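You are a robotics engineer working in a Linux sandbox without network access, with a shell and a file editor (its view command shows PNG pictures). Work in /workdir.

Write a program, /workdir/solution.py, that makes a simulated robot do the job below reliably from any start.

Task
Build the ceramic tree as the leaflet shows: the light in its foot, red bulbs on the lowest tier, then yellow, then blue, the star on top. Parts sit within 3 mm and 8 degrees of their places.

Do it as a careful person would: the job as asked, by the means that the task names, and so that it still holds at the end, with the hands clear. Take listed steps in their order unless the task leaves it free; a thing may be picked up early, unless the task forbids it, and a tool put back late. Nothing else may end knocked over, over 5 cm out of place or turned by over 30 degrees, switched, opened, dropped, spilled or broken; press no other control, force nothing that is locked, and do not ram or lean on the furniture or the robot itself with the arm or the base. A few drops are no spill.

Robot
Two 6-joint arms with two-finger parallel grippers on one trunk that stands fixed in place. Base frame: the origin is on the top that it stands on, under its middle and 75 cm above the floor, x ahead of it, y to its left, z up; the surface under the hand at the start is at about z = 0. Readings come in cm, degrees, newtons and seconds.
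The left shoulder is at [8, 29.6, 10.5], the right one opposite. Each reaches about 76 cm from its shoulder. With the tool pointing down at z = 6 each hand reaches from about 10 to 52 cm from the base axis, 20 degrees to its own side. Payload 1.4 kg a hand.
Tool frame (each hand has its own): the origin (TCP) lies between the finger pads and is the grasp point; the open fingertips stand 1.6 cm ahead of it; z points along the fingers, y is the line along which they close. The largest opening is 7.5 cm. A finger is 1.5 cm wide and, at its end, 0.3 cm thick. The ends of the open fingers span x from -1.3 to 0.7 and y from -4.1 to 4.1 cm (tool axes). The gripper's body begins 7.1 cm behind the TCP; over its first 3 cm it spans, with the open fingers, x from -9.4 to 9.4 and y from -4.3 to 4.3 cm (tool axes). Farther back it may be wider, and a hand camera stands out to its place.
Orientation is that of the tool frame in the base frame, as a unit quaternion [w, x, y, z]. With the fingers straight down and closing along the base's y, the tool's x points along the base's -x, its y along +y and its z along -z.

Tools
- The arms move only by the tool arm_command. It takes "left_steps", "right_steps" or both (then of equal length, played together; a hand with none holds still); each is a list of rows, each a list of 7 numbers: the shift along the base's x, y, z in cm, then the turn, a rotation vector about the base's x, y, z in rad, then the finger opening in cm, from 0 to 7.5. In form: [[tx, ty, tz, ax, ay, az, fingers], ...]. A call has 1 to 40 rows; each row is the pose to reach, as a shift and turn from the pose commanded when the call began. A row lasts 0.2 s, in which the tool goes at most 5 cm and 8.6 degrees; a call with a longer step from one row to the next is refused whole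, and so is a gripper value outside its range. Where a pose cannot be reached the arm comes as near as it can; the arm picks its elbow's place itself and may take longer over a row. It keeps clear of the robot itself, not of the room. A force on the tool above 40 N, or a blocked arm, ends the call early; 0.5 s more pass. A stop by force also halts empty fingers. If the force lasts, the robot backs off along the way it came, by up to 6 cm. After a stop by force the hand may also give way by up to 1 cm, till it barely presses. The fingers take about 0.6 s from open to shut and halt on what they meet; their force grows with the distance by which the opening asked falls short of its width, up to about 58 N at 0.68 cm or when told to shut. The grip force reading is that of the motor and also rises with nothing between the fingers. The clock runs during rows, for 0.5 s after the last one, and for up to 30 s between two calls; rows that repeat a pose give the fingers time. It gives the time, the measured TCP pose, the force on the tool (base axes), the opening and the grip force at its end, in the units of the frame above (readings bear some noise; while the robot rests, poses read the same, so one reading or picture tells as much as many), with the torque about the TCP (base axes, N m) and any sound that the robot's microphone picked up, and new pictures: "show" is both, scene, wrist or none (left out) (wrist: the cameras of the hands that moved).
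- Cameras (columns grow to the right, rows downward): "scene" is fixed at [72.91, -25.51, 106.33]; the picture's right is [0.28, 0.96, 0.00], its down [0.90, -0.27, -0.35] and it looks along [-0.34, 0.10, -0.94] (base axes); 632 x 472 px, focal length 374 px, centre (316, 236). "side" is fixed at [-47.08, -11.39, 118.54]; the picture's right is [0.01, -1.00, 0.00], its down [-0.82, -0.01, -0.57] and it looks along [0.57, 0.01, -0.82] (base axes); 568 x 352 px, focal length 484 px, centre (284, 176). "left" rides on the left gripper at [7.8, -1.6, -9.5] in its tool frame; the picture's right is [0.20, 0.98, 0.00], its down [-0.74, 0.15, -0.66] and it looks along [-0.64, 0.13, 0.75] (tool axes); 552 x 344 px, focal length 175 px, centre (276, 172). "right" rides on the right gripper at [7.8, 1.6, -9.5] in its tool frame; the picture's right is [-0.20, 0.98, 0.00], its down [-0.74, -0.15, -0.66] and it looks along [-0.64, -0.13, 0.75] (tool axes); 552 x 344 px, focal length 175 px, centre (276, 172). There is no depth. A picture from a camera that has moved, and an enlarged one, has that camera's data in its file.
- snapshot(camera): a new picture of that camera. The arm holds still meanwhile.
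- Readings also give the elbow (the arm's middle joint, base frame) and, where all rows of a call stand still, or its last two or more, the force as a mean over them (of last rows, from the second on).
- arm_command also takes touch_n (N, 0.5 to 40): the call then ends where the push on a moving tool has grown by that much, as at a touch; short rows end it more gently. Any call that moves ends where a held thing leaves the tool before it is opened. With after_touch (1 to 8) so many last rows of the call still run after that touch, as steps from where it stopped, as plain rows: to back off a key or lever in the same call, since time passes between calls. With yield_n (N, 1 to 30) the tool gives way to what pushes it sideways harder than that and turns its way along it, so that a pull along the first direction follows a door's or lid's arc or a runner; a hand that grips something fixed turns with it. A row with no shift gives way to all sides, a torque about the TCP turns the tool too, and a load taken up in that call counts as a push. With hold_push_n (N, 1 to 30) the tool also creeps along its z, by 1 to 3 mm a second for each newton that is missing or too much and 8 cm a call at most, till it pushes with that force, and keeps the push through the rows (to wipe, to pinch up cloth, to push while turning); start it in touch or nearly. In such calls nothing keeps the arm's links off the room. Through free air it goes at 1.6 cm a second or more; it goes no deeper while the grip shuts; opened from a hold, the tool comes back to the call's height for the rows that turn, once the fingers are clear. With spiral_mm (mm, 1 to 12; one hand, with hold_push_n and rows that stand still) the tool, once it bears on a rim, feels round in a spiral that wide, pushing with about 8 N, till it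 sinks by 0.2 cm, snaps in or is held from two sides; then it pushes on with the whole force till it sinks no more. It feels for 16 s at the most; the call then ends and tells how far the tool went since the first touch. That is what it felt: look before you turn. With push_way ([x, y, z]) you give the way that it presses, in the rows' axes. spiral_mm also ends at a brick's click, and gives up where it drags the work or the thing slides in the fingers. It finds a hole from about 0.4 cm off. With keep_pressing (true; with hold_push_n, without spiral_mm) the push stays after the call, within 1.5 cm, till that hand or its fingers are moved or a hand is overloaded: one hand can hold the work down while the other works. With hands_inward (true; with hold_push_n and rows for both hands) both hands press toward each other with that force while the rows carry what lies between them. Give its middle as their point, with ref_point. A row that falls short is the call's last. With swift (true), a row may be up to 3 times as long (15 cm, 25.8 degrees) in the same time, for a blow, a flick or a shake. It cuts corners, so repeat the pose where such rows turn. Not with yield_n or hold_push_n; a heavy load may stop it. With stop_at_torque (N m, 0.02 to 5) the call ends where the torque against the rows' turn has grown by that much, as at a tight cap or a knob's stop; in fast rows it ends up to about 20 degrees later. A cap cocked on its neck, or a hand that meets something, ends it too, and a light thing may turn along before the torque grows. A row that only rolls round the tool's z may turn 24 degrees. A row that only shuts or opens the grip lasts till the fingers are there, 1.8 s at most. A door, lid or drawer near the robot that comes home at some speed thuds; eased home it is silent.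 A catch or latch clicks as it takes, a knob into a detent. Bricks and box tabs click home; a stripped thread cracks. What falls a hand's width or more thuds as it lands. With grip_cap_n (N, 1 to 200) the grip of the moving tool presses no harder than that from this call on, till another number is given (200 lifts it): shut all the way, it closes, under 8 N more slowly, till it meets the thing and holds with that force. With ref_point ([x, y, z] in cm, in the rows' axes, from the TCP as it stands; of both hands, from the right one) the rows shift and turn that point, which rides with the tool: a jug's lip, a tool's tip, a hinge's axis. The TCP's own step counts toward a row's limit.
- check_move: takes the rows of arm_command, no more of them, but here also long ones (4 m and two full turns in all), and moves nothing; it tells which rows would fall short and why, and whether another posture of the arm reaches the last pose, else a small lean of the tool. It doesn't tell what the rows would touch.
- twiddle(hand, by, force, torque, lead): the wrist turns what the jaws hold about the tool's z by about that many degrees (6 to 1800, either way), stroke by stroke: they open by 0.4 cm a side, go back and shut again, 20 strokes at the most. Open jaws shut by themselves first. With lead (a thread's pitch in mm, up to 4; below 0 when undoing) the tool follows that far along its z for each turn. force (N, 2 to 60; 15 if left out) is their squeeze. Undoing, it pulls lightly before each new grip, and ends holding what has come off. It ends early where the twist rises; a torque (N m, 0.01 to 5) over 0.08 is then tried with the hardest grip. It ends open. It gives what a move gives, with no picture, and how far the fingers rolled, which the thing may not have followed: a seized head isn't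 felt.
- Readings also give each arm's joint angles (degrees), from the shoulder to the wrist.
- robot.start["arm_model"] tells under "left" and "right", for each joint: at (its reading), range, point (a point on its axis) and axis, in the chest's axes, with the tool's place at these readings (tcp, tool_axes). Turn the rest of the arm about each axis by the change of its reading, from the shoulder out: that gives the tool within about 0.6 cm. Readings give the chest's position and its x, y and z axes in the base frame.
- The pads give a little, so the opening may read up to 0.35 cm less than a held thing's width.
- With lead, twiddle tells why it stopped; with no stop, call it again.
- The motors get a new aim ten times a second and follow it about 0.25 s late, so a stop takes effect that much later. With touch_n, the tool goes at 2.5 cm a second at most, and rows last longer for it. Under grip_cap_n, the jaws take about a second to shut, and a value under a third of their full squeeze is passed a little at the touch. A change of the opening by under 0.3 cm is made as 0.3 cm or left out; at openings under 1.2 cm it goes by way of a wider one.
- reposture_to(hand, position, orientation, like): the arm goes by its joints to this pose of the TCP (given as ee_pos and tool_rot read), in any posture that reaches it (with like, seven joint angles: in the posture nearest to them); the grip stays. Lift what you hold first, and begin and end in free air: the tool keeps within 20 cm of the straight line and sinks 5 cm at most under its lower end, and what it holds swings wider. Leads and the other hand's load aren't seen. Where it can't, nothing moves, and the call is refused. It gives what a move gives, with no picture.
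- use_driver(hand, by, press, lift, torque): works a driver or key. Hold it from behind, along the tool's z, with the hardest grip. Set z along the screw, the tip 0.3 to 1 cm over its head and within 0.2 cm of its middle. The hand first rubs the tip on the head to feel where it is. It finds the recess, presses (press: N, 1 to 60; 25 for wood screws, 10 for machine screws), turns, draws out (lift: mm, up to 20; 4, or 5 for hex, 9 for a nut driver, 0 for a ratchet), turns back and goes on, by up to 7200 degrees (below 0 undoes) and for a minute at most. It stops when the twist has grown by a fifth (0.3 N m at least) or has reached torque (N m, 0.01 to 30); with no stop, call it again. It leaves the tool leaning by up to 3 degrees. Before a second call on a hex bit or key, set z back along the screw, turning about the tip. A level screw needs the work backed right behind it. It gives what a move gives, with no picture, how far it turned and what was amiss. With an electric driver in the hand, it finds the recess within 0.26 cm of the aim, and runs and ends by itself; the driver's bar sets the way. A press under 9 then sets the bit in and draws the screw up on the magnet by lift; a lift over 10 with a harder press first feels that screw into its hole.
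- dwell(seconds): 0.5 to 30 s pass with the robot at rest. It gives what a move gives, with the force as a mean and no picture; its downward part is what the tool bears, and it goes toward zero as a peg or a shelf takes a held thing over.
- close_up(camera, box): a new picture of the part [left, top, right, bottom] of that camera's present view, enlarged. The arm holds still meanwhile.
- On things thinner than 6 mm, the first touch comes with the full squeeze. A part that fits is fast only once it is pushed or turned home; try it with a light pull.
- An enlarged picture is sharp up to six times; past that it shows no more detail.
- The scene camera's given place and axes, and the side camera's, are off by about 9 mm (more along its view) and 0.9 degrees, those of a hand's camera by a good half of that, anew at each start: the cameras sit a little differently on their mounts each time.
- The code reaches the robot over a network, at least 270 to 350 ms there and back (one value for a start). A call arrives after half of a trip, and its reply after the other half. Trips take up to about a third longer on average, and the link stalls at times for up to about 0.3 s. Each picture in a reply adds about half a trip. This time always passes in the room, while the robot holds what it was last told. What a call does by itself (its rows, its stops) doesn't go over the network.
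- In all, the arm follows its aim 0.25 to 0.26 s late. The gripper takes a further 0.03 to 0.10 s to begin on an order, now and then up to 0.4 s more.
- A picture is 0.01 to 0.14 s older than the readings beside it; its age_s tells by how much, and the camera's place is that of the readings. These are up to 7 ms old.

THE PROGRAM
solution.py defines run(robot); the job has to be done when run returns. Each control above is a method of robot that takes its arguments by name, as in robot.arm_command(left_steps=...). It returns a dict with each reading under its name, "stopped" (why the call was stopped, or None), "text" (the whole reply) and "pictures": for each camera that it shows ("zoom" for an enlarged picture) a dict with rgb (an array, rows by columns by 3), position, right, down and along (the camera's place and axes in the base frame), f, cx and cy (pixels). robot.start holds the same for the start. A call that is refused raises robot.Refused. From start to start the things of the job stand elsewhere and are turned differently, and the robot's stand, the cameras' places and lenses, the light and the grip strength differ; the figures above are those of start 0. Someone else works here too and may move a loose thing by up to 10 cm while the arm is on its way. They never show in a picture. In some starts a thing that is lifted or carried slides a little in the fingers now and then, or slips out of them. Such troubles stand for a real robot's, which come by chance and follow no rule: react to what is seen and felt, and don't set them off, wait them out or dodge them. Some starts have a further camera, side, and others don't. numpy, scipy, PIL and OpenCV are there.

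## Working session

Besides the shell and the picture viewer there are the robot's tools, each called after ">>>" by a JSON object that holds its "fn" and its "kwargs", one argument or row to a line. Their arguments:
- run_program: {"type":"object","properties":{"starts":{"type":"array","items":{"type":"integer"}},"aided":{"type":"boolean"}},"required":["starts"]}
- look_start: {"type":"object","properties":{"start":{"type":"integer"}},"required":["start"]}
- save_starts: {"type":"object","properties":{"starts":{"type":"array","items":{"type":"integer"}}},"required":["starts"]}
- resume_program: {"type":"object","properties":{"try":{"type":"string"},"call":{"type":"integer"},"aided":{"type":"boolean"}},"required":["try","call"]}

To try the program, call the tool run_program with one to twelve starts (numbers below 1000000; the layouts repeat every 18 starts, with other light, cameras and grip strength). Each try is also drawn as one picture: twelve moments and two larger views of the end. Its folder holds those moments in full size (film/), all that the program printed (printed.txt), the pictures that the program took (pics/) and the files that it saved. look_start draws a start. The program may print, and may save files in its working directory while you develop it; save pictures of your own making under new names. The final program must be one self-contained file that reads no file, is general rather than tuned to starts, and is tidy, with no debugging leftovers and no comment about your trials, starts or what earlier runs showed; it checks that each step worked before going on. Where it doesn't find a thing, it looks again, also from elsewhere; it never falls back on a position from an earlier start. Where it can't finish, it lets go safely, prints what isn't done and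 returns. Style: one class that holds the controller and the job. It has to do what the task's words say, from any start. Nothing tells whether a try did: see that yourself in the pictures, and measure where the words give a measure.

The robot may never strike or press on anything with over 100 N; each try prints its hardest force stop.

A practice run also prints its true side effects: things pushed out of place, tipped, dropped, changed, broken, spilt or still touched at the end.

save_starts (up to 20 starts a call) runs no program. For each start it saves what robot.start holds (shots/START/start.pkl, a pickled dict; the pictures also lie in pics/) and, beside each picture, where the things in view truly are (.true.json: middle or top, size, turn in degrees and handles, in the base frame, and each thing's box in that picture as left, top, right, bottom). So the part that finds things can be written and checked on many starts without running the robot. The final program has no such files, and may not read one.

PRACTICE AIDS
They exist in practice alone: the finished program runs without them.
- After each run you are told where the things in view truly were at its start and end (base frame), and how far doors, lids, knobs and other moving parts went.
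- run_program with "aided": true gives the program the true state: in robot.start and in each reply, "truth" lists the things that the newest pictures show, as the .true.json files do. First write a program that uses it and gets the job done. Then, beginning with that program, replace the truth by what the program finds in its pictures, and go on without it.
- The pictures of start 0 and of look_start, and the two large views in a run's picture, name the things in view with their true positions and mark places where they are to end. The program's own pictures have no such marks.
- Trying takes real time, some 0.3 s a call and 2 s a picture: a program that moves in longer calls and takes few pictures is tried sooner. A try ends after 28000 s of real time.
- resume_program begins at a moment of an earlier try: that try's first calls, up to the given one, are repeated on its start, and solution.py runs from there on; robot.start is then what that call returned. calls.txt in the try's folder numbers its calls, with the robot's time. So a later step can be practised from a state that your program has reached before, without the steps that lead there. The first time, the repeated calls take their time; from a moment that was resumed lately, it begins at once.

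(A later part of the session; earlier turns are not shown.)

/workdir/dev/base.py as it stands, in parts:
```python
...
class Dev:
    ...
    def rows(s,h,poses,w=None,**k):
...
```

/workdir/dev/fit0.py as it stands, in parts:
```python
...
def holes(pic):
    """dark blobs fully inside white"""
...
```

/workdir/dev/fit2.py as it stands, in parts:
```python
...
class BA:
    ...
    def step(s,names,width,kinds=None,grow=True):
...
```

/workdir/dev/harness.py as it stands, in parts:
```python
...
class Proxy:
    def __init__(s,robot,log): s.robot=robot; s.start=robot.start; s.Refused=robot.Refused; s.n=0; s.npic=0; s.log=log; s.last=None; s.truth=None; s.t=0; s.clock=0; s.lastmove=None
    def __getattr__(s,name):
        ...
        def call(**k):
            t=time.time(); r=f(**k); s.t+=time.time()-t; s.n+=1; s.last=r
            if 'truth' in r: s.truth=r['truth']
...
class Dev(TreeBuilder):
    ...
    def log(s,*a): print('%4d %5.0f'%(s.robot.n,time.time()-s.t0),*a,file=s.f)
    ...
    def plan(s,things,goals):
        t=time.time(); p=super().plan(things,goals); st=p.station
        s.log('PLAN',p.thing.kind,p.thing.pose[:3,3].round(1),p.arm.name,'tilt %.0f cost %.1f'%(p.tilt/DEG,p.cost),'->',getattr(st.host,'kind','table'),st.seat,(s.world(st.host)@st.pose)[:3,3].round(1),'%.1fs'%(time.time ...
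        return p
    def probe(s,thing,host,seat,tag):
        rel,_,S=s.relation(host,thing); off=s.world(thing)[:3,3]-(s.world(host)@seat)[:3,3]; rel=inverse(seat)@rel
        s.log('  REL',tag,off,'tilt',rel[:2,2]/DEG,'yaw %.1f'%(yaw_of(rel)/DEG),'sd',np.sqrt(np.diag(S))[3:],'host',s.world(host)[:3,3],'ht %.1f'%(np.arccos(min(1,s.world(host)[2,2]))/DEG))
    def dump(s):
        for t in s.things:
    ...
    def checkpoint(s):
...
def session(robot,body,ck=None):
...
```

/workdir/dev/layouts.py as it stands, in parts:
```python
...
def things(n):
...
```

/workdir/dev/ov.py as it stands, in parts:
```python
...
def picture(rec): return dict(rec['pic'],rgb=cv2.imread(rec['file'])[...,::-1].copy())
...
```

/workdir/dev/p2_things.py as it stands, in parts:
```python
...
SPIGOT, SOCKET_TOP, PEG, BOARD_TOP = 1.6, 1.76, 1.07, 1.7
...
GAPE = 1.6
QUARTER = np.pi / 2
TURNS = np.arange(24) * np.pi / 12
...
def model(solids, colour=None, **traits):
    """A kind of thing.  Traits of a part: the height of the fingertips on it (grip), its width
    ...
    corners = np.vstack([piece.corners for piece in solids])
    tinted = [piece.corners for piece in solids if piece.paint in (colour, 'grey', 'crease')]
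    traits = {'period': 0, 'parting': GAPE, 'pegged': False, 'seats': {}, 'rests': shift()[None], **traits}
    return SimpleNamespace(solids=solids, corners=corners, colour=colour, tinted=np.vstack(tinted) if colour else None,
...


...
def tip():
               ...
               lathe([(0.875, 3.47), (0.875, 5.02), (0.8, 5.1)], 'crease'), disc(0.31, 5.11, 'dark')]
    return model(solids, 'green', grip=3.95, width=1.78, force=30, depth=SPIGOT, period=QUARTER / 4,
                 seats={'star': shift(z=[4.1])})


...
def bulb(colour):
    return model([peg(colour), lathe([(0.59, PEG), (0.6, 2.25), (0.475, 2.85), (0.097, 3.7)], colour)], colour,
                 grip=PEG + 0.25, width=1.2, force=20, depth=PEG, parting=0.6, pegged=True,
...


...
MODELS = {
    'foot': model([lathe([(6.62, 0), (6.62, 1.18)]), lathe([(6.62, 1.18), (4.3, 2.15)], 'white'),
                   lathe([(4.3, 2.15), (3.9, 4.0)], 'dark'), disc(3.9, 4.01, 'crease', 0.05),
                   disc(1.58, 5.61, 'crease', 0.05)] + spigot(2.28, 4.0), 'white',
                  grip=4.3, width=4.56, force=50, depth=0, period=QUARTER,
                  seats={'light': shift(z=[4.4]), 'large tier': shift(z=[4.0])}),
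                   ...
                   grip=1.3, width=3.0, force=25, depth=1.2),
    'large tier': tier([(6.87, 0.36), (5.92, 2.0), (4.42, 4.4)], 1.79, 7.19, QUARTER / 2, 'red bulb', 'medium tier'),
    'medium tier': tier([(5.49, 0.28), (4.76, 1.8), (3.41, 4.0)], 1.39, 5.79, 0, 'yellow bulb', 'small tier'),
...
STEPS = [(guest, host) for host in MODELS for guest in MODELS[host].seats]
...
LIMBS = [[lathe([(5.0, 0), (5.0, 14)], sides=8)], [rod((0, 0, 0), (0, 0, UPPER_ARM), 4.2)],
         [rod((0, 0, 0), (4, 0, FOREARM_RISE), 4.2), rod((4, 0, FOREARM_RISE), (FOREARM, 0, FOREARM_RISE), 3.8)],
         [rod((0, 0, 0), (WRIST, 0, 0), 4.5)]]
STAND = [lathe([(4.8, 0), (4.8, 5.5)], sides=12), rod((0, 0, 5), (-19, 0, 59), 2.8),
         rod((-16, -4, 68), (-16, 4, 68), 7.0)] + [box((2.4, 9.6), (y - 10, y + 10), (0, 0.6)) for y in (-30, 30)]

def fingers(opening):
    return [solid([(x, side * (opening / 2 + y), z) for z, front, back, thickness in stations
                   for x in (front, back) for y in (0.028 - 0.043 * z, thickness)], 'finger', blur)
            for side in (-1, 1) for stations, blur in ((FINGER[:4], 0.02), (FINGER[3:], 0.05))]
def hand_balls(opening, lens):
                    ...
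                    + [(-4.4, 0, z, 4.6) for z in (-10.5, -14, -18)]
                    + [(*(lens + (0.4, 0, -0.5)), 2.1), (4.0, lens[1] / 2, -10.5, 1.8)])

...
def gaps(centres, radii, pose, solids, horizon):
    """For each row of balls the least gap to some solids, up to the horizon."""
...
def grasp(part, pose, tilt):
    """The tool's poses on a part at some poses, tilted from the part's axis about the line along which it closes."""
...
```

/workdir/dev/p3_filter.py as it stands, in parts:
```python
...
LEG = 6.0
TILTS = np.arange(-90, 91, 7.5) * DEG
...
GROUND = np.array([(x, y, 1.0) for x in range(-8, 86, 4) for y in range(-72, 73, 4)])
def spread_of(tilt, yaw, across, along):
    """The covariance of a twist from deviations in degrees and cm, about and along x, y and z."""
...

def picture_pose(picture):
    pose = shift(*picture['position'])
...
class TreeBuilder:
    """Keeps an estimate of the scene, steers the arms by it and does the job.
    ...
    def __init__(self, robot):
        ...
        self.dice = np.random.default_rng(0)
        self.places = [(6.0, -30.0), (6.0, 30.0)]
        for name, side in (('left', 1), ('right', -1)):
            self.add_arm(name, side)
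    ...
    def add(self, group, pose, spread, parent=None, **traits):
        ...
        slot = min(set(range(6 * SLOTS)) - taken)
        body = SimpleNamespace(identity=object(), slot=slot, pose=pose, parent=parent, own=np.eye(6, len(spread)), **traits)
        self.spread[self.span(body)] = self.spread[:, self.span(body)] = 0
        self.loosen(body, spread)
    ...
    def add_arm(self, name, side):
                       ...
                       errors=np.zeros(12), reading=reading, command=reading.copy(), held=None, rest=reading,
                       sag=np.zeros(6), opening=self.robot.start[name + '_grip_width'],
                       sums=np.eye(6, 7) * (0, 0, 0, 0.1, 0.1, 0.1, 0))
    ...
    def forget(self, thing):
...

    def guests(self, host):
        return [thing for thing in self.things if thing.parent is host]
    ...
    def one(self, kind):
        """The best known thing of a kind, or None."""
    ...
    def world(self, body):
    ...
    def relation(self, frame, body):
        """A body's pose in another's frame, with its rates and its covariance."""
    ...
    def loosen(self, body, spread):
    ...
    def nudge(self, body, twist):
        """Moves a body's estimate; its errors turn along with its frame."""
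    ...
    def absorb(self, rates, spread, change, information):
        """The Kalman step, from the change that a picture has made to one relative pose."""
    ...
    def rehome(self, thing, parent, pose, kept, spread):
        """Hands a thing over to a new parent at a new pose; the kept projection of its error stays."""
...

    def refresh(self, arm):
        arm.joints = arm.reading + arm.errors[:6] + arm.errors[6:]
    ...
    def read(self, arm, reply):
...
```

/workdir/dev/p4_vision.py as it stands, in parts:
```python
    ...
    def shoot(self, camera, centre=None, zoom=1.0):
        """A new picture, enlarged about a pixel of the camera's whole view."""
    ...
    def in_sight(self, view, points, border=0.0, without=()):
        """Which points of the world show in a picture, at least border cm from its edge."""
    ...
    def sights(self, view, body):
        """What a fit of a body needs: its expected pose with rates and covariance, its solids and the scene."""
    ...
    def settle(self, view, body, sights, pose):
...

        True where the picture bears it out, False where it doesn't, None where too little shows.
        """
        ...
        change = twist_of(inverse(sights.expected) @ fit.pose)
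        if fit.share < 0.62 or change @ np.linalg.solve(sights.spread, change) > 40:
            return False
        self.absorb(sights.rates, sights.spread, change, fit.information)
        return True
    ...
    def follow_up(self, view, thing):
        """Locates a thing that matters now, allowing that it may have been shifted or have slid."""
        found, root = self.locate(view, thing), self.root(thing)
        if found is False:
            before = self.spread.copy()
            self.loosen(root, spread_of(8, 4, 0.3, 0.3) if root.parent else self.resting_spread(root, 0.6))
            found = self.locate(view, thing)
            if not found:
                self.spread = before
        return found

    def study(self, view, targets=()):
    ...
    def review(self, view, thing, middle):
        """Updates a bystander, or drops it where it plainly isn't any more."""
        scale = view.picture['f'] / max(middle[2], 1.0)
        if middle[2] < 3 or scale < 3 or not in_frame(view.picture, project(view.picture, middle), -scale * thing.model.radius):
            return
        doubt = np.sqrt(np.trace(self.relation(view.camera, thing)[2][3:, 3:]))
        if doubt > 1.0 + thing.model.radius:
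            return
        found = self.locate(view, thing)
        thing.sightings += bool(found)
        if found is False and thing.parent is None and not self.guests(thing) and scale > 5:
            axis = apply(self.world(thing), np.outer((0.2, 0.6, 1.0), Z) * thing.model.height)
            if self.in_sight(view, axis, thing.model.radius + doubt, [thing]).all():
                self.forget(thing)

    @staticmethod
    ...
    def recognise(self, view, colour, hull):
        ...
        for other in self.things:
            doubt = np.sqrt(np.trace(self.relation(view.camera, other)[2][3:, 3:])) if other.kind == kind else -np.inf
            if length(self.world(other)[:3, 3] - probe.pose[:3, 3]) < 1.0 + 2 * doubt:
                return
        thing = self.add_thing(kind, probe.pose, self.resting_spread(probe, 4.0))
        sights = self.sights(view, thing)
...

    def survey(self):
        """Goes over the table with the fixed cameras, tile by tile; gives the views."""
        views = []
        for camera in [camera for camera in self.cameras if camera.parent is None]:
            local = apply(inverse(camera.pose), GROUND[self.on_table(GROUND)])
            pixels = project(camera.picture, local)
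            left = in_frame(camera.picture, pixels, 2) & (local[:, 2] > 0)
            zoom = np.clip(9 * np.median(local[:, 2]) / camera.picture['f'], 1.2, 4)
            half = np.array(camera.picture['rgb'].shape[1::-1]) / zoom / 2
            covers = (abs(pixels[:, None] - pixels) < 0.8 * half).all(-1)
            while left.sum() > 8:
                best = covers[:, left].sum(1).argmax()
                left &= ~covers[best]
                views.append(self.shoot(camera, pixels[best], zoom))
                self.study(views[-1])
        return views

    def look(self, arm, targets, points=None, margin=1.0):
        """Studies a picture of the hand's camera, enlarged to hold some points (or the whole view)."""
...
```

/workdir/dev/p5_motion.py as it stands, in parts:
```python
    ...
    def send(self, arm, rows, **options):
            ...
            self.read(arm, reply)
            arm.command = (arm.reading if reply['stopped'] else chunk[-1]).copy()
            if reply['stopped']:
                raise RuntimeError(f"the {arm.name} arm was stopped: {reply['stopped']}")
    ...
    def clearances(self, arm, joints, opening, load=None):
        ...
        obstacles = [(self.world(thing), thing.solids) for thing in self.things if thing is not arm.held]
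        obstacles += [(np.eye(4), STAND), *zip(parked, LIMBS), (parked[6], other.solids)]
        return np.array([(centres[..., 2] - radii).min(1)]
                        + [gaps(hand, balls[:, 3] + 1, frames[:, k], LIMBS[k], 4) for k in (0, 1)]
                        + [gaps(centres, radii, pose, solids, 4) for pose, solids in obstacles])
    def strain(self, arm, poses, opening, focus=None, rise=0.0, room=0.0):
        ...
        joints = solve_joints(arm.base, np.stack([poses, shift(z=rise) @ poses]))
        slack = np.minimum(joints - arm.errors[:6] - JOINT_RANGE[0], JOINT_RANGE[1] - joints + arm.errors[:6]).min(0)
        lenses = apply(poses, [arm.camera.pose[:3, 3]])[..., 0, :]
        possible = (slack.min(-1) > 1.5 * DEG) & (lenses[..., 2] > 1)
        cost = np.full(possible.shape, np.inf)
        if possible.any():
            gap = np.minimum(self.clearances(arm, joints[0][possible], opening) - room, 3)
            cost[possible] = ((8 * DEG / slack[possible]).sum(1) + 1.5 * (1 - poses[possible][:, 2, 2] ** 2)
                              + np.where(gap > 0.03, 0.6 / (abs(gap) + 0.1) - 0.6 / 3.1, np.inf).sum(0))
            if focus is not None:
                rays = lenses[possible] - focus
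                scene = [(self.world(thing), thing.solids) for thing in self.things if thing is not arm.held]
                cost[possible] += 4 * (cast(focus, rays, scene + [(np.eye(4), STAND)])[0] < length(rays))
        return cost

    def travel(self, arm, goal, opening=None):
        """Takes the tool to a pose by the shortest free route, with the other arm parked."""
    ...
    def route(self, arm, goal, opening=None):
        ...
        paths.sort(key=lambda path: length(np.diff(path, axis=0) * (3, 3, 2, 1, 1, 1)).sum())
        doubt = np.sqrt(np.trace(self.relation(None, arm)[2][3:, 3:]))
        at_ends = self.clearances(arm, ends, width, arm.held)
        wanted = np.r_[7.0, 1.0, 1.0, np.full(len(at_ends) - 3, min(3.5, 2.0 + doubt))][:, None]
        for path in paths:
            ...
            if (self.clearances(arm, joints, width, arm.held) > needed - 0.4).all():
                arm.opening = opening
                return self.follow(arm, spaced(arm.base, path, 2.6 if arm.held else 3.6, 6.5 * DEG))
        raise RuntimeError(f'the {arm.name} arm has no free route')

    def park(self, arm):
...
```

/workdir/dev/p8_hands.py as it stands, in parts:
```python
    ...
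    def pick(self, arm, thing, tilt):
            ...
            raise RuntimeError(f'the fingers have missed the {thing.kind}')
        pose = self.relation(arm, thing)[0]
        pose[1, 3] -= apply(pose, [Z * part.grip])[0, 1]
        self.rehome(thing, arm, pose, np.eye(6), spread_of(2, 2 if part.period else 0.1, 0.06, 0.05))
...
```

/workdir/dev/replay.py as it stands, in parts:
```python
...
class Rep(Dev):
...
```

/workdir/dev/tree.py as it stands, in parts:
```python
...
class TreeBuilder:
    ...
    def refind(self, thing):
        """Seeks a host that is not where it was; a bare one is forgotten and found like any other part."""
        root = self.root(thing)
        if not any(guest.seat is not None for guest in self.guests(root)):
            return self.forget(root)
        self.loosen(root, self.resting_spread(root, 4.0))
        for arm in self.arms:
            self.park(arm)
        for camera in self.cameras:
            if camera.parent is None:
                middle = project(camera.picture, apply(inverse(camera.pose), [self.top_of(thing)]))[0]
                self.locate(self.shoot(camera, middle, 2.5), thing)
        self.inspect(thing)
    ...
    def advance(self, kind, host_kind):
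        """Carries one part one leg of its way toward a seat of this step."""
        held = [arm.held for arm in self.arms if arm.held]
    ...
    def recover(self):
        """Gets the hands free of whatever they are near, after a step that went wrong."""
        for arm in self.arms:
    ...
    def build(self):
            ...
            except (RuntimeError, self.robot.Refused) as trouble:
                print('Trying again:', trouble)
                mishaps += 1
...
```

```bash
cd /workdir/dev; cp -r /workdir/dev /workdir/tmp/dev_bak15 2>/dev/null; python3 - <<'E'
import re
def sub(f,a,b,n=1):
    s=open(f).read(); assert s.count(a)>=1,(f,a); open(f,'w').write(s.replace(a,b) if n==0 else s.replace(a,b,n))
# ---- things
sub('p2_things.py',"""    and the force there, how deep it goes into its seat, and the turn after which its grip repeats.\"\"\"""",
"""    and the force there, how deep it goes into its seat, the turn after which it looks the same
    (period), and how many such turns have to be tried till it fits (keys).\"\"\"""")
sub('p2_things.py',"""    tinted = [piece.corners for piece in solids if piece.paint in (colour, 'grey', 'crease')]
    traits = {'period': 0, 'parting': GAPE, 'pegged': False, 'seats': {}, 'rests': shift()[None], **traits}""",
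"""    tinted = [piece.corners for piece in solids if piece.paint in (colour, 'crease' if colour == 'green' else 'grey')]
    traits = {'period': 0, 'keys': 1, 'parting': GAPE, 'pegged': False, 'seats': {}, 'rests': shift()[None], **traits}""")
sub('p2_things.py',"period=QUARTER / 4,\n","period=QUARTER / 4, keys=4,\n")
sub('p2_things.py',"(0.097, 3.7)], colour)], colour,","(0.097, 3.7)], colour, 0.03)], colour,")
sub('p2_things.py',"""

def fingers(opening):""","""
# The arms keep this far from the stand and from each other's base.
KEEP_OUT = STAND + [lathe([(6.0, 0), (6.0, 7.5)], sides=12), rod((0, 0, 5), (-19, 0, 59), 4.0)]
PLINTH = [lathe([(9.5, 0), (9.5, 12)], sides=12)]


def fingers(opening):""")
sub('p2_things.py',"(*(lens + (0.4, 0, -0.5)), 2.1)","(*(lens + (0.3, 0, -0.3)), 2.5)")
# ---- filter
sub('p3_filter.py',"sag=np.zeros(6), opening","sag=np.zeros(6), barred=[], opening")
sub('p3_filter.py',"""        body = SimpleNamespace(identity=object(), slot=slot, pose=pose, parent=parent, own=np.eye(6, len(spread)), **traits)""",
"""        body = SimpleNamespace(identity=object(), slot=slot, pose=pose, parent=parent, own=np.eye(6, len(spread)),
                               **traits)""")
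sub('p3_filter.py',"""def picture_pose(picture):""",'''def slack(part, tilt, slide):
    """The covariance of a part that may have pivoted and slid between the fingers."""
    carry = adjoint(shift(z=part.grip + 0.4))
    return carry @ spread_of(tilt, tilt / 2 if part.period else 0.1, slide, slide) @ carry.T


def picture_pose(picture):''')
sub('p3_filter.py','''    def refresh(self, arm):''','''    def take_over(self, arm, thing):
        """Makes a part that the fingers have closed on, and so centred, a part of the hand."""
        pose = self.relation(arm, thing)[0]
        pose[1, 3] -= apply(pose, [Z * thing.model.grip])[0, 1]
        self.rehome(thing, arm, pose, np.eye(6), slack(thing.model, 3, 0.07))
        arm.held = thing

    def hand_over(self, thing, host, seat):
        """Takes a part that was let go of to be near its seat."""
        self.rehome(thing, host, seat, np.zeros((6, 6)), spread_of(3, 3 if thing.model.period else 0.1, 0.15, 0.3))

    def pin(self, thing, seat):
        """Counts on a part's being in its seat, within the play that it has there."""
        offset = twist_of(inverse(thing.pose) @ seat)
        _, rates, spread = self.relation(thing.parent, thing)
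        play = spread_of(2 if thing.model.pegged else 0.4, 3, 0.04 if thing.parent else 1.0, 0.03)
        self.absorb(rates, spread, spread @ np.linalg.solve(spread + play, offset), np.linalg.inv(play))

    def doubt(self, frame, body):
        """How well a body's place in another's frame is known, in cm."""
        return np.sqrt(np.trace(self.relation(frame, body)[2][3:, 3:]))

    def refresh(self, arm):''')
# ---- vision
sub('p4_vision.py',"""        True where the picture bears it out, False where it doesn't, None where too little shows.""",
"""        True where the picture bears it out, False where it speaks against it, None where it can't tell.""")
sub('p4_vision.py',"""        if fit.share < 0.62 or change @ np.linalg.solve(sights.spread, change) > 40:
            return False
""","""        if fit.share < 0.4 or change @ np.linalg.solve(sights.spread, change) > 40:
            return False
        if fit.share < 0.62:
            return None
""")
sub('p4_vision.py',"""        found, root = self.locate(view, thing), self.root(thing)
        if found is False:
            before = self.spread.copy()
            self.loosen(root, spread_of(8, 4, 0.3, 0.3) if root.parent else self.resting_spread(root, 0.6))
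            found = self.locate(view, thing)
            if not found:
                self.spread = before
        return found
""","""        root = self.root(thing)
        held = [slack(root.model, 8 * size, 0.3 * size) for size in (0, 1, 2.5)] if root.parent else []
        for extra in held or (0, self.resting_spread(root, 0.6)):
            before = self.spread.copy()
            self.loosen(root, extra)
            if self.locate(view, thing):
                return True
            self.spread = before
        return False
""")
sub('p4_vision.py',"""        scale = view.picture['f'] / max(middle[2], 1.0)
        if middle[2] < 3 or scale < 3 or not in_frame(view.picture, project(view.picture, middle), -scale * thing.model.radius):
            return
        doubt = np.sqrt(np.trace(self.relation(view.camera, thing)[2][3:, 3:]))
        if doubt > 1.0 + thing.model.radius:
            return
""","""        size = thing.model.radius * view.picture['f'] / max(middle[2], 1.0)
        if middle[2] < 3 or size < 4 or not in_frame(view.picture, project(view.picture, middle), -size):
            return
        doubt = self.doubt(view.camera, thing)
        if doubt > 1.0 + thing.model.radius:
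            return
""")
sub('p4_vision.py',"and not self.guests(thing) and scale > 5:","and not self.guests(thing):")
sub('p4_vision.py',"""            doubt = np.sqrt(np.trace(self.relation(view.camera, other)[2][3:, 3:])) if other.kind == kind else -np.inf
            if length(self.world(other)[:3, 3] - probe.pose[:3, 3]) < 1.0 + 2 * doubt:
                return
""","""            apart = length(self.world(other)[:3, 3] - probe.pose[:3, 3])
            if other.kind == kind and apart < 1.0 + 2 * self.doubt(view.camera, other):
                return
""")
s=open('p4_vision.py').read(); a=s.index('    def survey(self):'); b=s.index('    def look(self, arm')
s=s[:a]+'''    def survey(self):
        """Pictures of the fixed cameras that cover the table, tile by tile."""
        for camera in [camera for camera in self.cameras if camera.parent is None]:
            local = apply(inverse(camera.pose), GROUND[self.on_table(GROUND)])
            pixels = project(camera.picture, local)
            left = in_frame(camera.picture, pixels, 2) & (local[:, 2] > 0)
            zoom = np.clip(9 * np.median(local[:, 2]) / camera.picture['f'], 1.2, 4)
            half = np.array(camera.picture['rgb'].shape[1::-1]) / zoom / 2
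            covers = (abs(pixels[:, None] - pixels) < 0.8 * half).all(-1)
            while left.sum() > 8:
                best = covers[:, left].sum(1).argmax()
                left &= ~covers[best]
                yield self.shoot(camera, pixels[best], zoom)

'''+s[b:]
open('p4_vision.py','w').write(s)
# ---- motion
sub('p5_motion.py',"""            arm.command = (arm.reading if reply['stopped'] else chunk[-1]).copy()
""","""            short = 'out of reach' in reply['text'] and length(arm.told[:3, 3] - poses[-1, :3, 3]) > 0.7
            arm.command = (arm.reading if reply['stopped'] or short else chunk[-1]).copy()
            if short:
                arm.barred.append(rows[-1])
                raise RuntimeError(f'the {arm.name} arm falls short')
""")
sub('p5_motion.py',"[(np.eye(4), STAND), *zip(parked, LIMBS), (parked[6], other.solids)]","[(np.eye(4), KEEP_OUT), (parked[0], PLINTH), *zip(parked, LIMBS), (parked[6], other.solids)]")
sub('p5_motion.py',"[gaps(hand, balls[:, 3] + 1, frames[:, k], LIMBS[k], 4) for k in (0, 1)]","[gaps(hand, balls[:, 3] + 3 - 2 * k, frames[:, k], LIMBS[k], 4) for k in (0, 1)]")
sub('p5_motion.py',"""        slack = np.minimum(joints - arm.errors[:6] - JOINT_RANGE[0], JOINT_RANGE[1] - joints + arm.errors[:6]).min(0)
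        lenses = apply(poses, [arm.camera.pose[:3, 3]])[..., 0, :]
        possible = (slack.min(-1) > 1.5 * DEG) & (lenses[..., 2] > 1)
""","""        readings = joints - arm.errors[:6]
        leeway = np.minimum(readings - JOINT_RANGE[0], JOINT_RANGE[1] - readings).min(0)
        lenses = apply(poses, [arm.camera.pose[:3, 3]])[..., 0, :]
        possible = (leeway.min(-1) > 1.5 * DEG) & (lenses[..., 2] > 1)
        for barred in arm.barred:
            possible &= (abs(readings - barred).max(-1) > 12 * DEG).all(0)
""")
sub('p5_motion.py',"8 * DEG / slack[possible]","8 * DEG / leeway[possible]")
sub('p5_motion.py',"""                rays = lenses[possible] - focus
                scene = [(self.world(thing), thing.solids) for thing in self.things if thing is not arm.held]
                cost[possible] += 4 * (cast(focus, rays, scene + [(np.eye(4), STAND)])[0] < length(rays))
""","""                scene = [(self.world(thing), thing.solids) for thing in self.things if thing is not arm.held]
                for point in focus + 0.7 * turn(2, TURNS[::8])[:, :3, 0]:
                    rays = lenses[possible] - point
                    cost[possible] += 3 * (cast(point, rays, scene + [(np.eye(4), STAND)])[0] < length(rays))
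""")
sub('p5_motion.py',"""        doubt = np.sqrt(np.trace(self.relation(None, arm)[2][3:, 3:]))
""","")
sub('p5_motion.py',"min(3.5, 2.0 + doubt))][:, None]","min(3.5, 2.0 + self.doubt(None, arm)))][:, None]")
sub('p5_motion.py',"""                arm.opening = opening
                return""","""                arm.opening = opening
                if arm.held:
                    self.loosen(arm.held, slack(arm.held.model, 0.7, 0.02))
                return""")
E
cat > p6_job.py <<'E'

    # ------------------------------------------------------------ exploring

    def explore(self):
        """Finds the leaflet and the parts, and learns the errors of both arms."""
        for camera in self.cameras:
            if camera.parent is None and self.one('leaflet') is None:
                self.find_leaflet(SimpleNamespace(camera=camera, picture=camera.picture, planes={}))
        for arm, swing in itertools.product(self.arms[::-1], (0, 35, -35)):
            if self.one('leaflet') is None:
                self.route(arm, np.array([swing, -20, 90, 65, 0, 0]) * DEG)
                self.find_leaflet(self.shoot(arm.camera))
        for arm in self.arms:
            self.choose_rest(arm)
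            self.park(arm)
        for view in self.survey():
            self.study(view)
        for arm in self.arms:
            self.calibrate(arm)

    def calibrate(self, arm):
        """Looks at the big things near an arm from several sides, and at its own fingers."""
        marks = [thing for thing in self.things if thing.model.colour in ('green', 'white')]
        marks.sort(key=lambda thing: abs(length(thing.pose[:3, 3] - arm.base) - 35) - 4 * thing.model.radius)
        headings = []
        for mark, opening in zip(marks[:2] * 3, (7.5, 4.5, 2.0)):
            if self.visit(self.top_of(mark), (24, 32, 42), headings, [arm], opening):
                self.locate(self.shoot(arm.camera, np.array(arm.camera.picture['rgb'].shape[1::-1]) / 2, 3.0), arm)
                self.look(arm, [])

    def top_of(self, thing):
        """A point just above a thing."""
        corners = self.outline_points(thing)
        return np.r_[(corners.min(0) + corners.max(0))[:2] / 2, corners[:, 2].max() + 0.2]

    def outline_points(self, thing):
        return apply(self.world(thing), thing.model.corners)

    def visit(self, point, distances, headings=None, arms=None, opening=None):
        """Brings the camera with the best view to a point, from a heading not yet in the list; gives its arm."""
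        headings, options = [] if headings is None else headings, []
        for arm in arms or [arm for arm in self.arms if arm.held is None]:
            poses, cost = self.viewpoints(arm, point, distances)
            cost += sum(2 + 2 * np.cos(yaw_of(poses) - heading) for heading in headings)
            options.append((cost.min(), arm, poses[cost.argmin()]))
        cost, arm, pose = min(options, key=lambda option: option[0])
        if not np.isfinite(cost):
            return None
        headings.append(yaw_of(pose))
        self.travel(arm, pose, opening)
        return arm

    def inspect(self, thing):
        """Looks closely at a thing, from another side too if need be; tells whether it is there."""
        headings = []
        for _ in range(2):
            arm = self.visit(self.top_of(thing), (20, 26, 34), headings)
            if arm and self.look(arm, [thing], self.outline_points(thing), 3):
                return True
        return False

    def loose(self, kind):
        return [thing for thing in self.things if thing.kind == kind and thing.seat is None]

    def views(self):
        """Ever more laborious pictures: from where the hands are, from the fixed cameras, then from all around."""
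        for arm in self.arms:
            if abs(arm.joints - arm.rest).max() > 10 * DEG:
                yield self.shoot(arm.camera)
                self.park(arm)
        spots = GROUND[self.on_table(GROUND, 2)]
        worth = np.exp(-length(spots[:, None, :2] - np.array(self.places)).min(1) / 8)
        worth *= 1 + 4 * np.exp(-length(spots[:, :2] - self.last_loss) / 12)
        seen = np.zeros(len(spots), bool)
        for view in self.survey():
            seen |= self.in_sight(view, spots, 3)
            yield view
        worth[seen] *= 0.25
        for _ in range(16):
            target = spots[(worth * ((length(spots[:, None] - spots) < 14) @ worth)).argmax()]
            worth[length(spots - target) < 7] *= 0.1
            arm = self.visit(target, (26, 34, 44))
            if arm:
                view = self.shoot(arm.camera)
                worth[self.in_sight(view, spots, 3) & (length(spots - arm.pose[:3, 3]) < 28)] *= 0.1
                yield view

    def search(self, kind):
        """Looks the table over until a loose part of a kind shows."""
        for view in self.views():
            self.study(view)
            if self.loose(kind):
                return
        raise LookupError(f'no {kind} is to be seen')
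E
cat > p7_plan.py <<'E'

    # ------------------------------------------------------------ planning

    @staticmethod
    def turns_for(pose, period):
        """The turns about its own axis at which a part at a pose can be gripped."""
        return np.arange(0, 2 * np.pi - DEG, period or (np.pi if pose[2, 2] < 0.5 else TURNS[1]))

    def grips(self, part, pose, turns, gape, focus):
        """The cost of having the hand on a part at a pose, by arm, tilt and turn."""
        poses = grasp(part, pose @ turn(2, turns), TILTS[:, None])
        return np.array([self.strain(arm, poses, part.width + gape, focus, part.depth + 3) for arm in self.arms])

    def stations(self, part, host, pose, seat=None):
        """A place where a part may be put, once for each way that it may be turned there."""
        place = self.world(host) @ pose
        focus = place[:3, 3] + Z * ((part.depth if host else 0) + 0.3) if part.radius < 2.5 else None
        if seat is None:
            turns, ways = TURNS, round(part.period / TURNS[1]) if part.period >= QUARTER else 1
            costs = self.grips(part, place, turns, GAPE, focus)
            costs = [costs[..., way::ways].min(-1) for way in range(ways)]
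        else:
            turns, ways = TURNS[::6] if part.period else TURNS, 1
            costs = [np.max([self.grips(part, place, turns + key * part.period, part.parting, focus).min(-1)
                             for key in range(part.keys)], 0)]
        end_on = 3 * np.exp(-(TILTS / DEG + 39) ** 2 / 18 ** 2) * part.pegged
        return [SimpleNamespace(host=host, pose=pose, seat=seat, turns=turns[way::ways], focus=focus,
                                costs=costs[way] + end_on, onward=np.inf if seat is None else 0.0)
                for way in range(ways)]

    def free_spots(self, radius, moving):
        """Bare places of the table among those where things have stood, with the room around each."""
        spots = GROUND[self.on_table(GROUND, radius + 2)]
        edges = ConvexHull(self.places).equations
        spots = spots[(spots[:, :2] @ edges[:, :2].T + edges[:, 2]).max(1) < 2]
        obstacles = [(self.world(thing), thing.solids) for thing in self.things if thing is not moving]
        obstacles += [(np.eye(4), STAND)] + [(arm.frames[0], LIMBS[0]) for arm in self.arms]
        room = np.min([gaps(spots[:, None], np.zeros(1), *pair, radius + 6) for pair in obstacles], 0) - radius
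        return spots[room > 1.5, :2], room[room > 1.5]

    def stops(self, thing):
        """Places where a part may wait to be taken in another way or by the other hand."""
        part, board, stops = thing.model, self.one('board'), []
        if board and part.pegged:
            others = np.array([self.world(other)[:3, 3] for other in self.things if other not in (thing, board)])
            for hole in shift(*board.model.holes[::2].T, BOARD_TOP - part.depth):
                if length(others - (board.pose @ hole)[:3, 3]).min() > 3:
                    stops += self.stations(part, board, hole)
        if stops:
            return stops
        spots, room = self.free_spots(max(part.radius, 2.0), thing)
        reach = np.array([length(spots - arm.base[:2]) - 33 for arm in self.arms]) ** 2 / 20
        chosen = {k for weights in ((1, 0), (0, 1), (1, 1)) for k in np.argsort(weights @ reach - room)[:3]}
        return [stop for k in chosen for stop in self.stations(part, None, shift(*spots[k]))]

    def first_grips(self, thing):
        """The cost of taking a part where it is, by arm and tilt; past failures shuffle the choice."""
        pose, part = self.world(thing), thing.model
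        if thing.parent in self.arms:
            offs = abs(TILTS - np.arccos(-thing.pose[2, 2]) * np.sign(-thing.pose[0, 2]))
            return np.where(np.outer([arm is thing.parent for arm in self.arms], offs == offs.min()), 0.0, np.inf)
        costs = self.grips(part, pose, self.turns_for(pose, part.period), GAPE, self.top_of(thing)).min(-1)
        return costs + thing.failures * (1 + 2 * self.dice.random(costs.shape))

    def plan(self, things, goals):
        """The first leg of the cheapest way from one of some parts to one of some stations.

        A part that has failed to go in as it is held is put down first.
        """
        starts = np.array([self.first_grips(thing) for thing in things])
        stuck = things[0].parent in self.arms and things[0].failures > 1

        def cheapest(stations):
            totals = starts[:, None] + [station.costs + station.onward for station in stations]
            return totals.min(), *np.unravel_index(totals.argmin(), totals.shape)

        stations = goals
        if stuck or cheapest(goals)[0] > 2 * LEG:
            stops = self.stops(things[starts.min((1, 2)).argmin()])
            for _ in range(3):
                ahead = np.min([station.costs + station.onward for station in goals + stops], 0)
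                for stop in stops:
                    stop.onward = LEG + (stop.costs + ahead).min()
            stations = stops if stuck and stops else goals + stops
        total, thing, station, arm, tilt = cheapest(stations)
        if not np.isfinite(total):
            return None
        return SimpleNamespace(thing=things[thing], station=stations[station], arm=self.arms[arm], tilt=TILTS[tilt],
                               cost=total)
E
python3 - <<'E'
s=open('p8_hands.py').read()
a=s.index("        pose = self.relation(arm, thing)[0]\n")
s=s[:a]+'''        self.take_over(arm, thing)
        self.lift(arm, 6)
        look()

    def put(self, arm, station):
        """Brings the held part to a station, lets it go there and makes sure that it sits."""
        thing, part, host = arm.held, arm.held.model, station.host
        keyed, error = part.keys > 1 and station.seat is not None, np.zeros(3)
        for attempt in range(8 if keyed else 5):
            if keyed or not attempt:
                seat = self.approach(arm, station, not attempt)
            height = self.lower(arm, host, seat, error)
            if height < 0.2 + 0.1 * part.depth:
                break
            self.lift(arm, 1.2)
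            self.loosen(thing, slack(part, 2, 0.04))
            error = np.r_[self.dice.normal(size=2) * 0.05 * (attempt // part.keys), 0]
            if keyed:
                self.nudge(thing, part.period * np.eye(6)[2])
            elif part.pegged:
                ray = self.world(thing)[:3, 3] - self.world(arm.camera)[:3, 3]
                error[:2] += np.clip(0.7 * ray[:2] / ray[2] * (part.depth - 0.07 - height), -0.17, 0.17)
        else:
            raise RuntimeError(f'the {thing.kind} does not go into its place')
        self.release(arm, part.width + part.parting)
        self.hand_over(thing, host, seat)
        self.lift(arm, part.height - part.grip + 2)
        self.confirm(arm, thing, seat)
        thing.seat = station.seat

    def approach(self, arm, station, first):
        """Brings the held part over a station, turned the handiest way; gives its seat there."""
        thing, part, host = arm.held, arm.held.model, station.host
        depth = part.depth if host else 0.0
        seats = station.pose @ turn(2, station.turns)
        poses = self.world(host) @ seats @ inverse(thing.pose)
        cost = self.strain(arm, poses, part.width + part.parting, station.focus, depth + 2)
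        if not np.isfinite(cost.min()):
            raise RuntimeError(f'the {thing.kind} cannot be put down as it is held')
        seat, pose = seats[cost.argmin()], poses[cost.argmin()]
        if host and first and part.radius > 2.5:
            asides = shift(z=depth + 4) @ pose @ shift(y=np.array([-1, 1]) * (part.radius + 5))
            cost = self.strain(arm, asides, part.width)
            if np.isfinite(cost.min()):
                self.travel(arm, asides[cost.argmin()])
                self.behold(arm, [host, thing])
        self.travel(arm, self.highest(arm, self.world(host) @ seat @ inverse(thing.pose), depth + 4))
        self.behold(arm, self.work(thing, host), self.work_points(thing, host, seat) if host else None)
        return seat

    def behold(self, arm, targets, points=None):
        """Makes sure of the held part and of its host, which is sought anew if it has gone."""
        if self.look(arm, targets, points, 3) or self.look(arm, targets):
            return
        if len(targets) > 1 and self.look(arm, targets[1:]):
            self.refind(targets[0])
        raise RuntimeError(f'the {arm.name} hand does not see its work')

    @staticmethod
    def work(thing, host):
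        """What has to show while a part is steered; a wide one hides its host."""
        return [host, thing] if host and thing.model.radius < 2.5 else [thing]

    def work_points(self, thing, host, seat):
        """What a picture has to hold while a part is steered to a seat."""
        around = apply(self.world(host) @ seat, [(x, y, thing.model.depth) for x in (-3, 3) for y in (-3, 3)])
        return np.vstack([self.outline_points(thing), around])

    def lower(self, arm, host, seat, error):
        """Steers the held part over a seat, allowing for an error of the eye, and lowers it.

        Gives the height above the seat at which it has come to a stand.
        """
        thing = arm.held
        depth = thing.model.depth if host else 0.0

        def look():
            return self.look(arm, self.work(thing, host), self.work_points(thing, host, seat), 1.2)

        def height():
            return self.world(thing)[2, 3] - (self.world(host) @ seat)[2, 3]

        def hover():
            return shift(*Z * (depth + 0.45) - error) @ self.world(host) @ seat @ inverse(thing.pose)

        self.steer(arm, self.alight if host else self.slide, hover, look, 0.07 if host else 0.5)
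        self.probe(thing, host, seat, 'aligned')
        self.slide(arm, shift(z=-height() - 0.2) @ arm.pose, 0.3, free=False)
        self.probe(thing, host, seat, 'down')
        return height()

    def confirm(self, arm, thing, seat):
        """Sees that a part just let go of sits where it should."""
        if not self.look(arm, [thing], self.outline_points(thing), 2) and not self.inspect(thing):
            self.lose(thing)
            raise RuntimeError(f'the {thing.kind} has not stayed in its place')
        self.probe(thing, thing.parent, seat, 'released')
        offset = twist_of(inverse(thing.pose) @ seat)
        if length(offset[:2]) > 7 * DEG or length(offset[3:]) > (0.4 if thing.parent else 1.0):
            raise RuntimeError(f'the {thing.kind} does not sit right')
        self.pin(thing, seat)
'''
s=s.replace("""                self.forget(thing)
                self.look(arm, [])""","""                self.lose(thing)
                self.look(arm, [])""")
open('p8_hands.py','w').write(s)
s=open('p3_filter.py').read()
s=s.replace("""        self.places = [(6.0, -30.0), (6.0, 30.0)]
""","""        self.places, self.last_loss = [(6.0, -30.0), (6.0, 30.0)], (30.0, 0.0)
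""").replace('''    def guests(self, host):''','''    def lose(self, thing):
        """Forgets a part that has gone, but for the place from which to seek it."""
        self.last_loss = self.world(thing)[:2, 3]
        self.forget(thing)

    def guests(self, host):''')
open('p3_filter.py','w').write(s)
E
cat > p9_job.py <<'E'

    # ------------------------------------------------------------ the job

    def refind(self, thing):
        """Seeks a host that is not where it was; a bare one is forgotten and found like any other part."""
        root = self.root(thing)
        if not any(guest.seat is not None for guest in self.guests(root)):
            return self.lose(root)
        for double in [other for other in self.things if other.kind == root.kind and other is not root]:
            self.forget(double)
        self.loosen(root, self.resting_spread(root, 4.0))
        for arm in self.arms:
            self.park(arm)
        for view in self.close_ups(thing, 2.5):
            self.locate(view, thing)
        self.inspect(thing)

    def close_ups(self, thing, zoom):
        """Enlarged pictures of a thing from the fixed cameras."""
        for camera in self.cameras:
            if camera.parent is None:
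                middle = project(camera.picture, apply(inverse(camera.pose), [self.top_of(thing)]))[0]
                yield self.shoot(camera, middle, zoom)

    def empty_seats(self, kind, host_kind):
        host = self.one(host_kind)
        taken = [guest.seat for guest in self.guests(host) if guest.kind == kind] if host else []
        return [seat for seat in range(len(MODELS[host_kind].seats[kind])) if seat not in taken]

    def undone(self):
        return [step for step in STEPS if self.empty_seats(*step)]

    def next_leg(self, kind, host):
        held = [arm.held for arm in self.arms if arm.held]
        goals = [goal for seat in self.empty_seats(kind, host.kind)
                 for goal in self.stations(MODELS[kind], host, host.model.seats[kind][seat], seat)]
        return self.plan(held or self.loose(kind), goals)

    def advance(self, kind, host_kind):
        """Carries one part one leg of its way toward a seat of this step."""
        if self.one(host_kind) is None:
            return self.search(host_kind)
        if not self.loose(kind):
            return self.search(kind)
        leg = self.next_leg(kind, self.one(host_kind))
        if leg is None:
            raise LookupError(f'no {kind} can be brought to its place')
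        leg.thing.failures += 1
        if leg.arm.held is None:
            self.pick(leg.arm, leg.thing, leg.tilt)
        self.put(leg.arm, leg.station)
        leg.thing.failures -= 1

    def recover(self):
        """Gets the hands free of whatever they are near, after a step that went wrong."""
        for arm in self.arms:
            if self.has_lost(arm):
                self.lose(arm.held)
                self.release(arm, 3.0)
            if self.clearances(arm, arm.joints[None], arm.width, arm.held).min() < 2:
                self.lift(arm, 4)

    def audit(self):
        """Looks the finished tree over; a bulb or the star that is gone from it has to be put in again."""
        pegs = [(thing, thing.sightings) for thing in self.things if thing.model.pegged and thing.seat is not None]
        for arm in self.arms:
            self.park(arm)
        for view in self.close_ups(self.one('medium tier'), 4):
            self.study(view)
        for thing, sightings in pegs:
            if thing.sightings == sightings and not self.inspect(thing):
                self.lose(thing)

    def work_through(self):
        """Does the steps that are left, recovering from mishaps as long as there is some progress."""
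        mishaps = 0
        while self.undone() and mishaps < 12:
            try:
                if mishaps:
                    self.recover()
                seated = sum(thing.seat is not None for thing in self.things)
                self.advance(*self.undone()[0])
                mishaps *= sum(thing.seat is not None for thing in self.things) == seated
            except (RuntimeError, LookupError, self.robot.Refused) as trouble:
                print('Trying again:', trouble)
                mishaps += 5 if isinstance(trouble, LookupError) else 1

    def build(self):
        self.explore()
        self.work_through()
        if not self.undone():
            self.audit()
            self.work_through()
        for arm in self.arms:
            self.park(arm)


def run(robot):
    TreeBuilder(robot).build()
E
python3 - <<'E'
s=open('harness.py').read()
s=s.replace("""            t=time.time(); r=f(**k)""","""            if s.n>s.cap: raise SystemError('dev cap')
            t=time.time(); r=f(**k)""").replace("s.clock=0;","s.clock=0; s.cap=900;")
s=s.replace("""p=super().plan(things,goals); st=p.station
""","""p=super().plan(things,goals)
        if p is None: return None
        st=p.station
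""").replace("p.thing.pose[:3,3].round(1),p.arm.name","s.world(p.thing)[:3,3].round(1),p.arm.name")
s=s.replace("""    def dump(s):""","""    def search(s,kind): s.log('SEARCH',kind); super().search(kind)
    def audit(s): s.checkpoint(); s.log('AUDIT'); super().audit()
    def dump(s):""")
open('harness.py','w').write(s)
E
./build.sh; cd /workdir; cat > solution.py <<'E'
import sys; sys.path.insert(0,'/workdir/dev')
from harness import *
def body(D):
    D.explore(); D.checkpoint(); D.dump()
    need={'foot':1,'light':1,'large tier':1,'medium tier':1,'small tier':1,'tip':1,'star':1,'red bulb':4,'yellow bulb':4,'blue bulb':4,'board':1}
    miss=lambda:{k:n-len(D.loose(k)) for k,n in need.items() if len(D.loose(k))!=n}
    print('after explore',D.robot.n,miss())
    if any(v>0 for v in miss().values()):
        for v in D.views():
            D.study(v)
            if not any(v>0 for v in miss().values()): break
        print('after search',D.robot.n,miss()); D.checkpoint()
def run(robot): session(robot,body)
E
```

```text
(no output)
```

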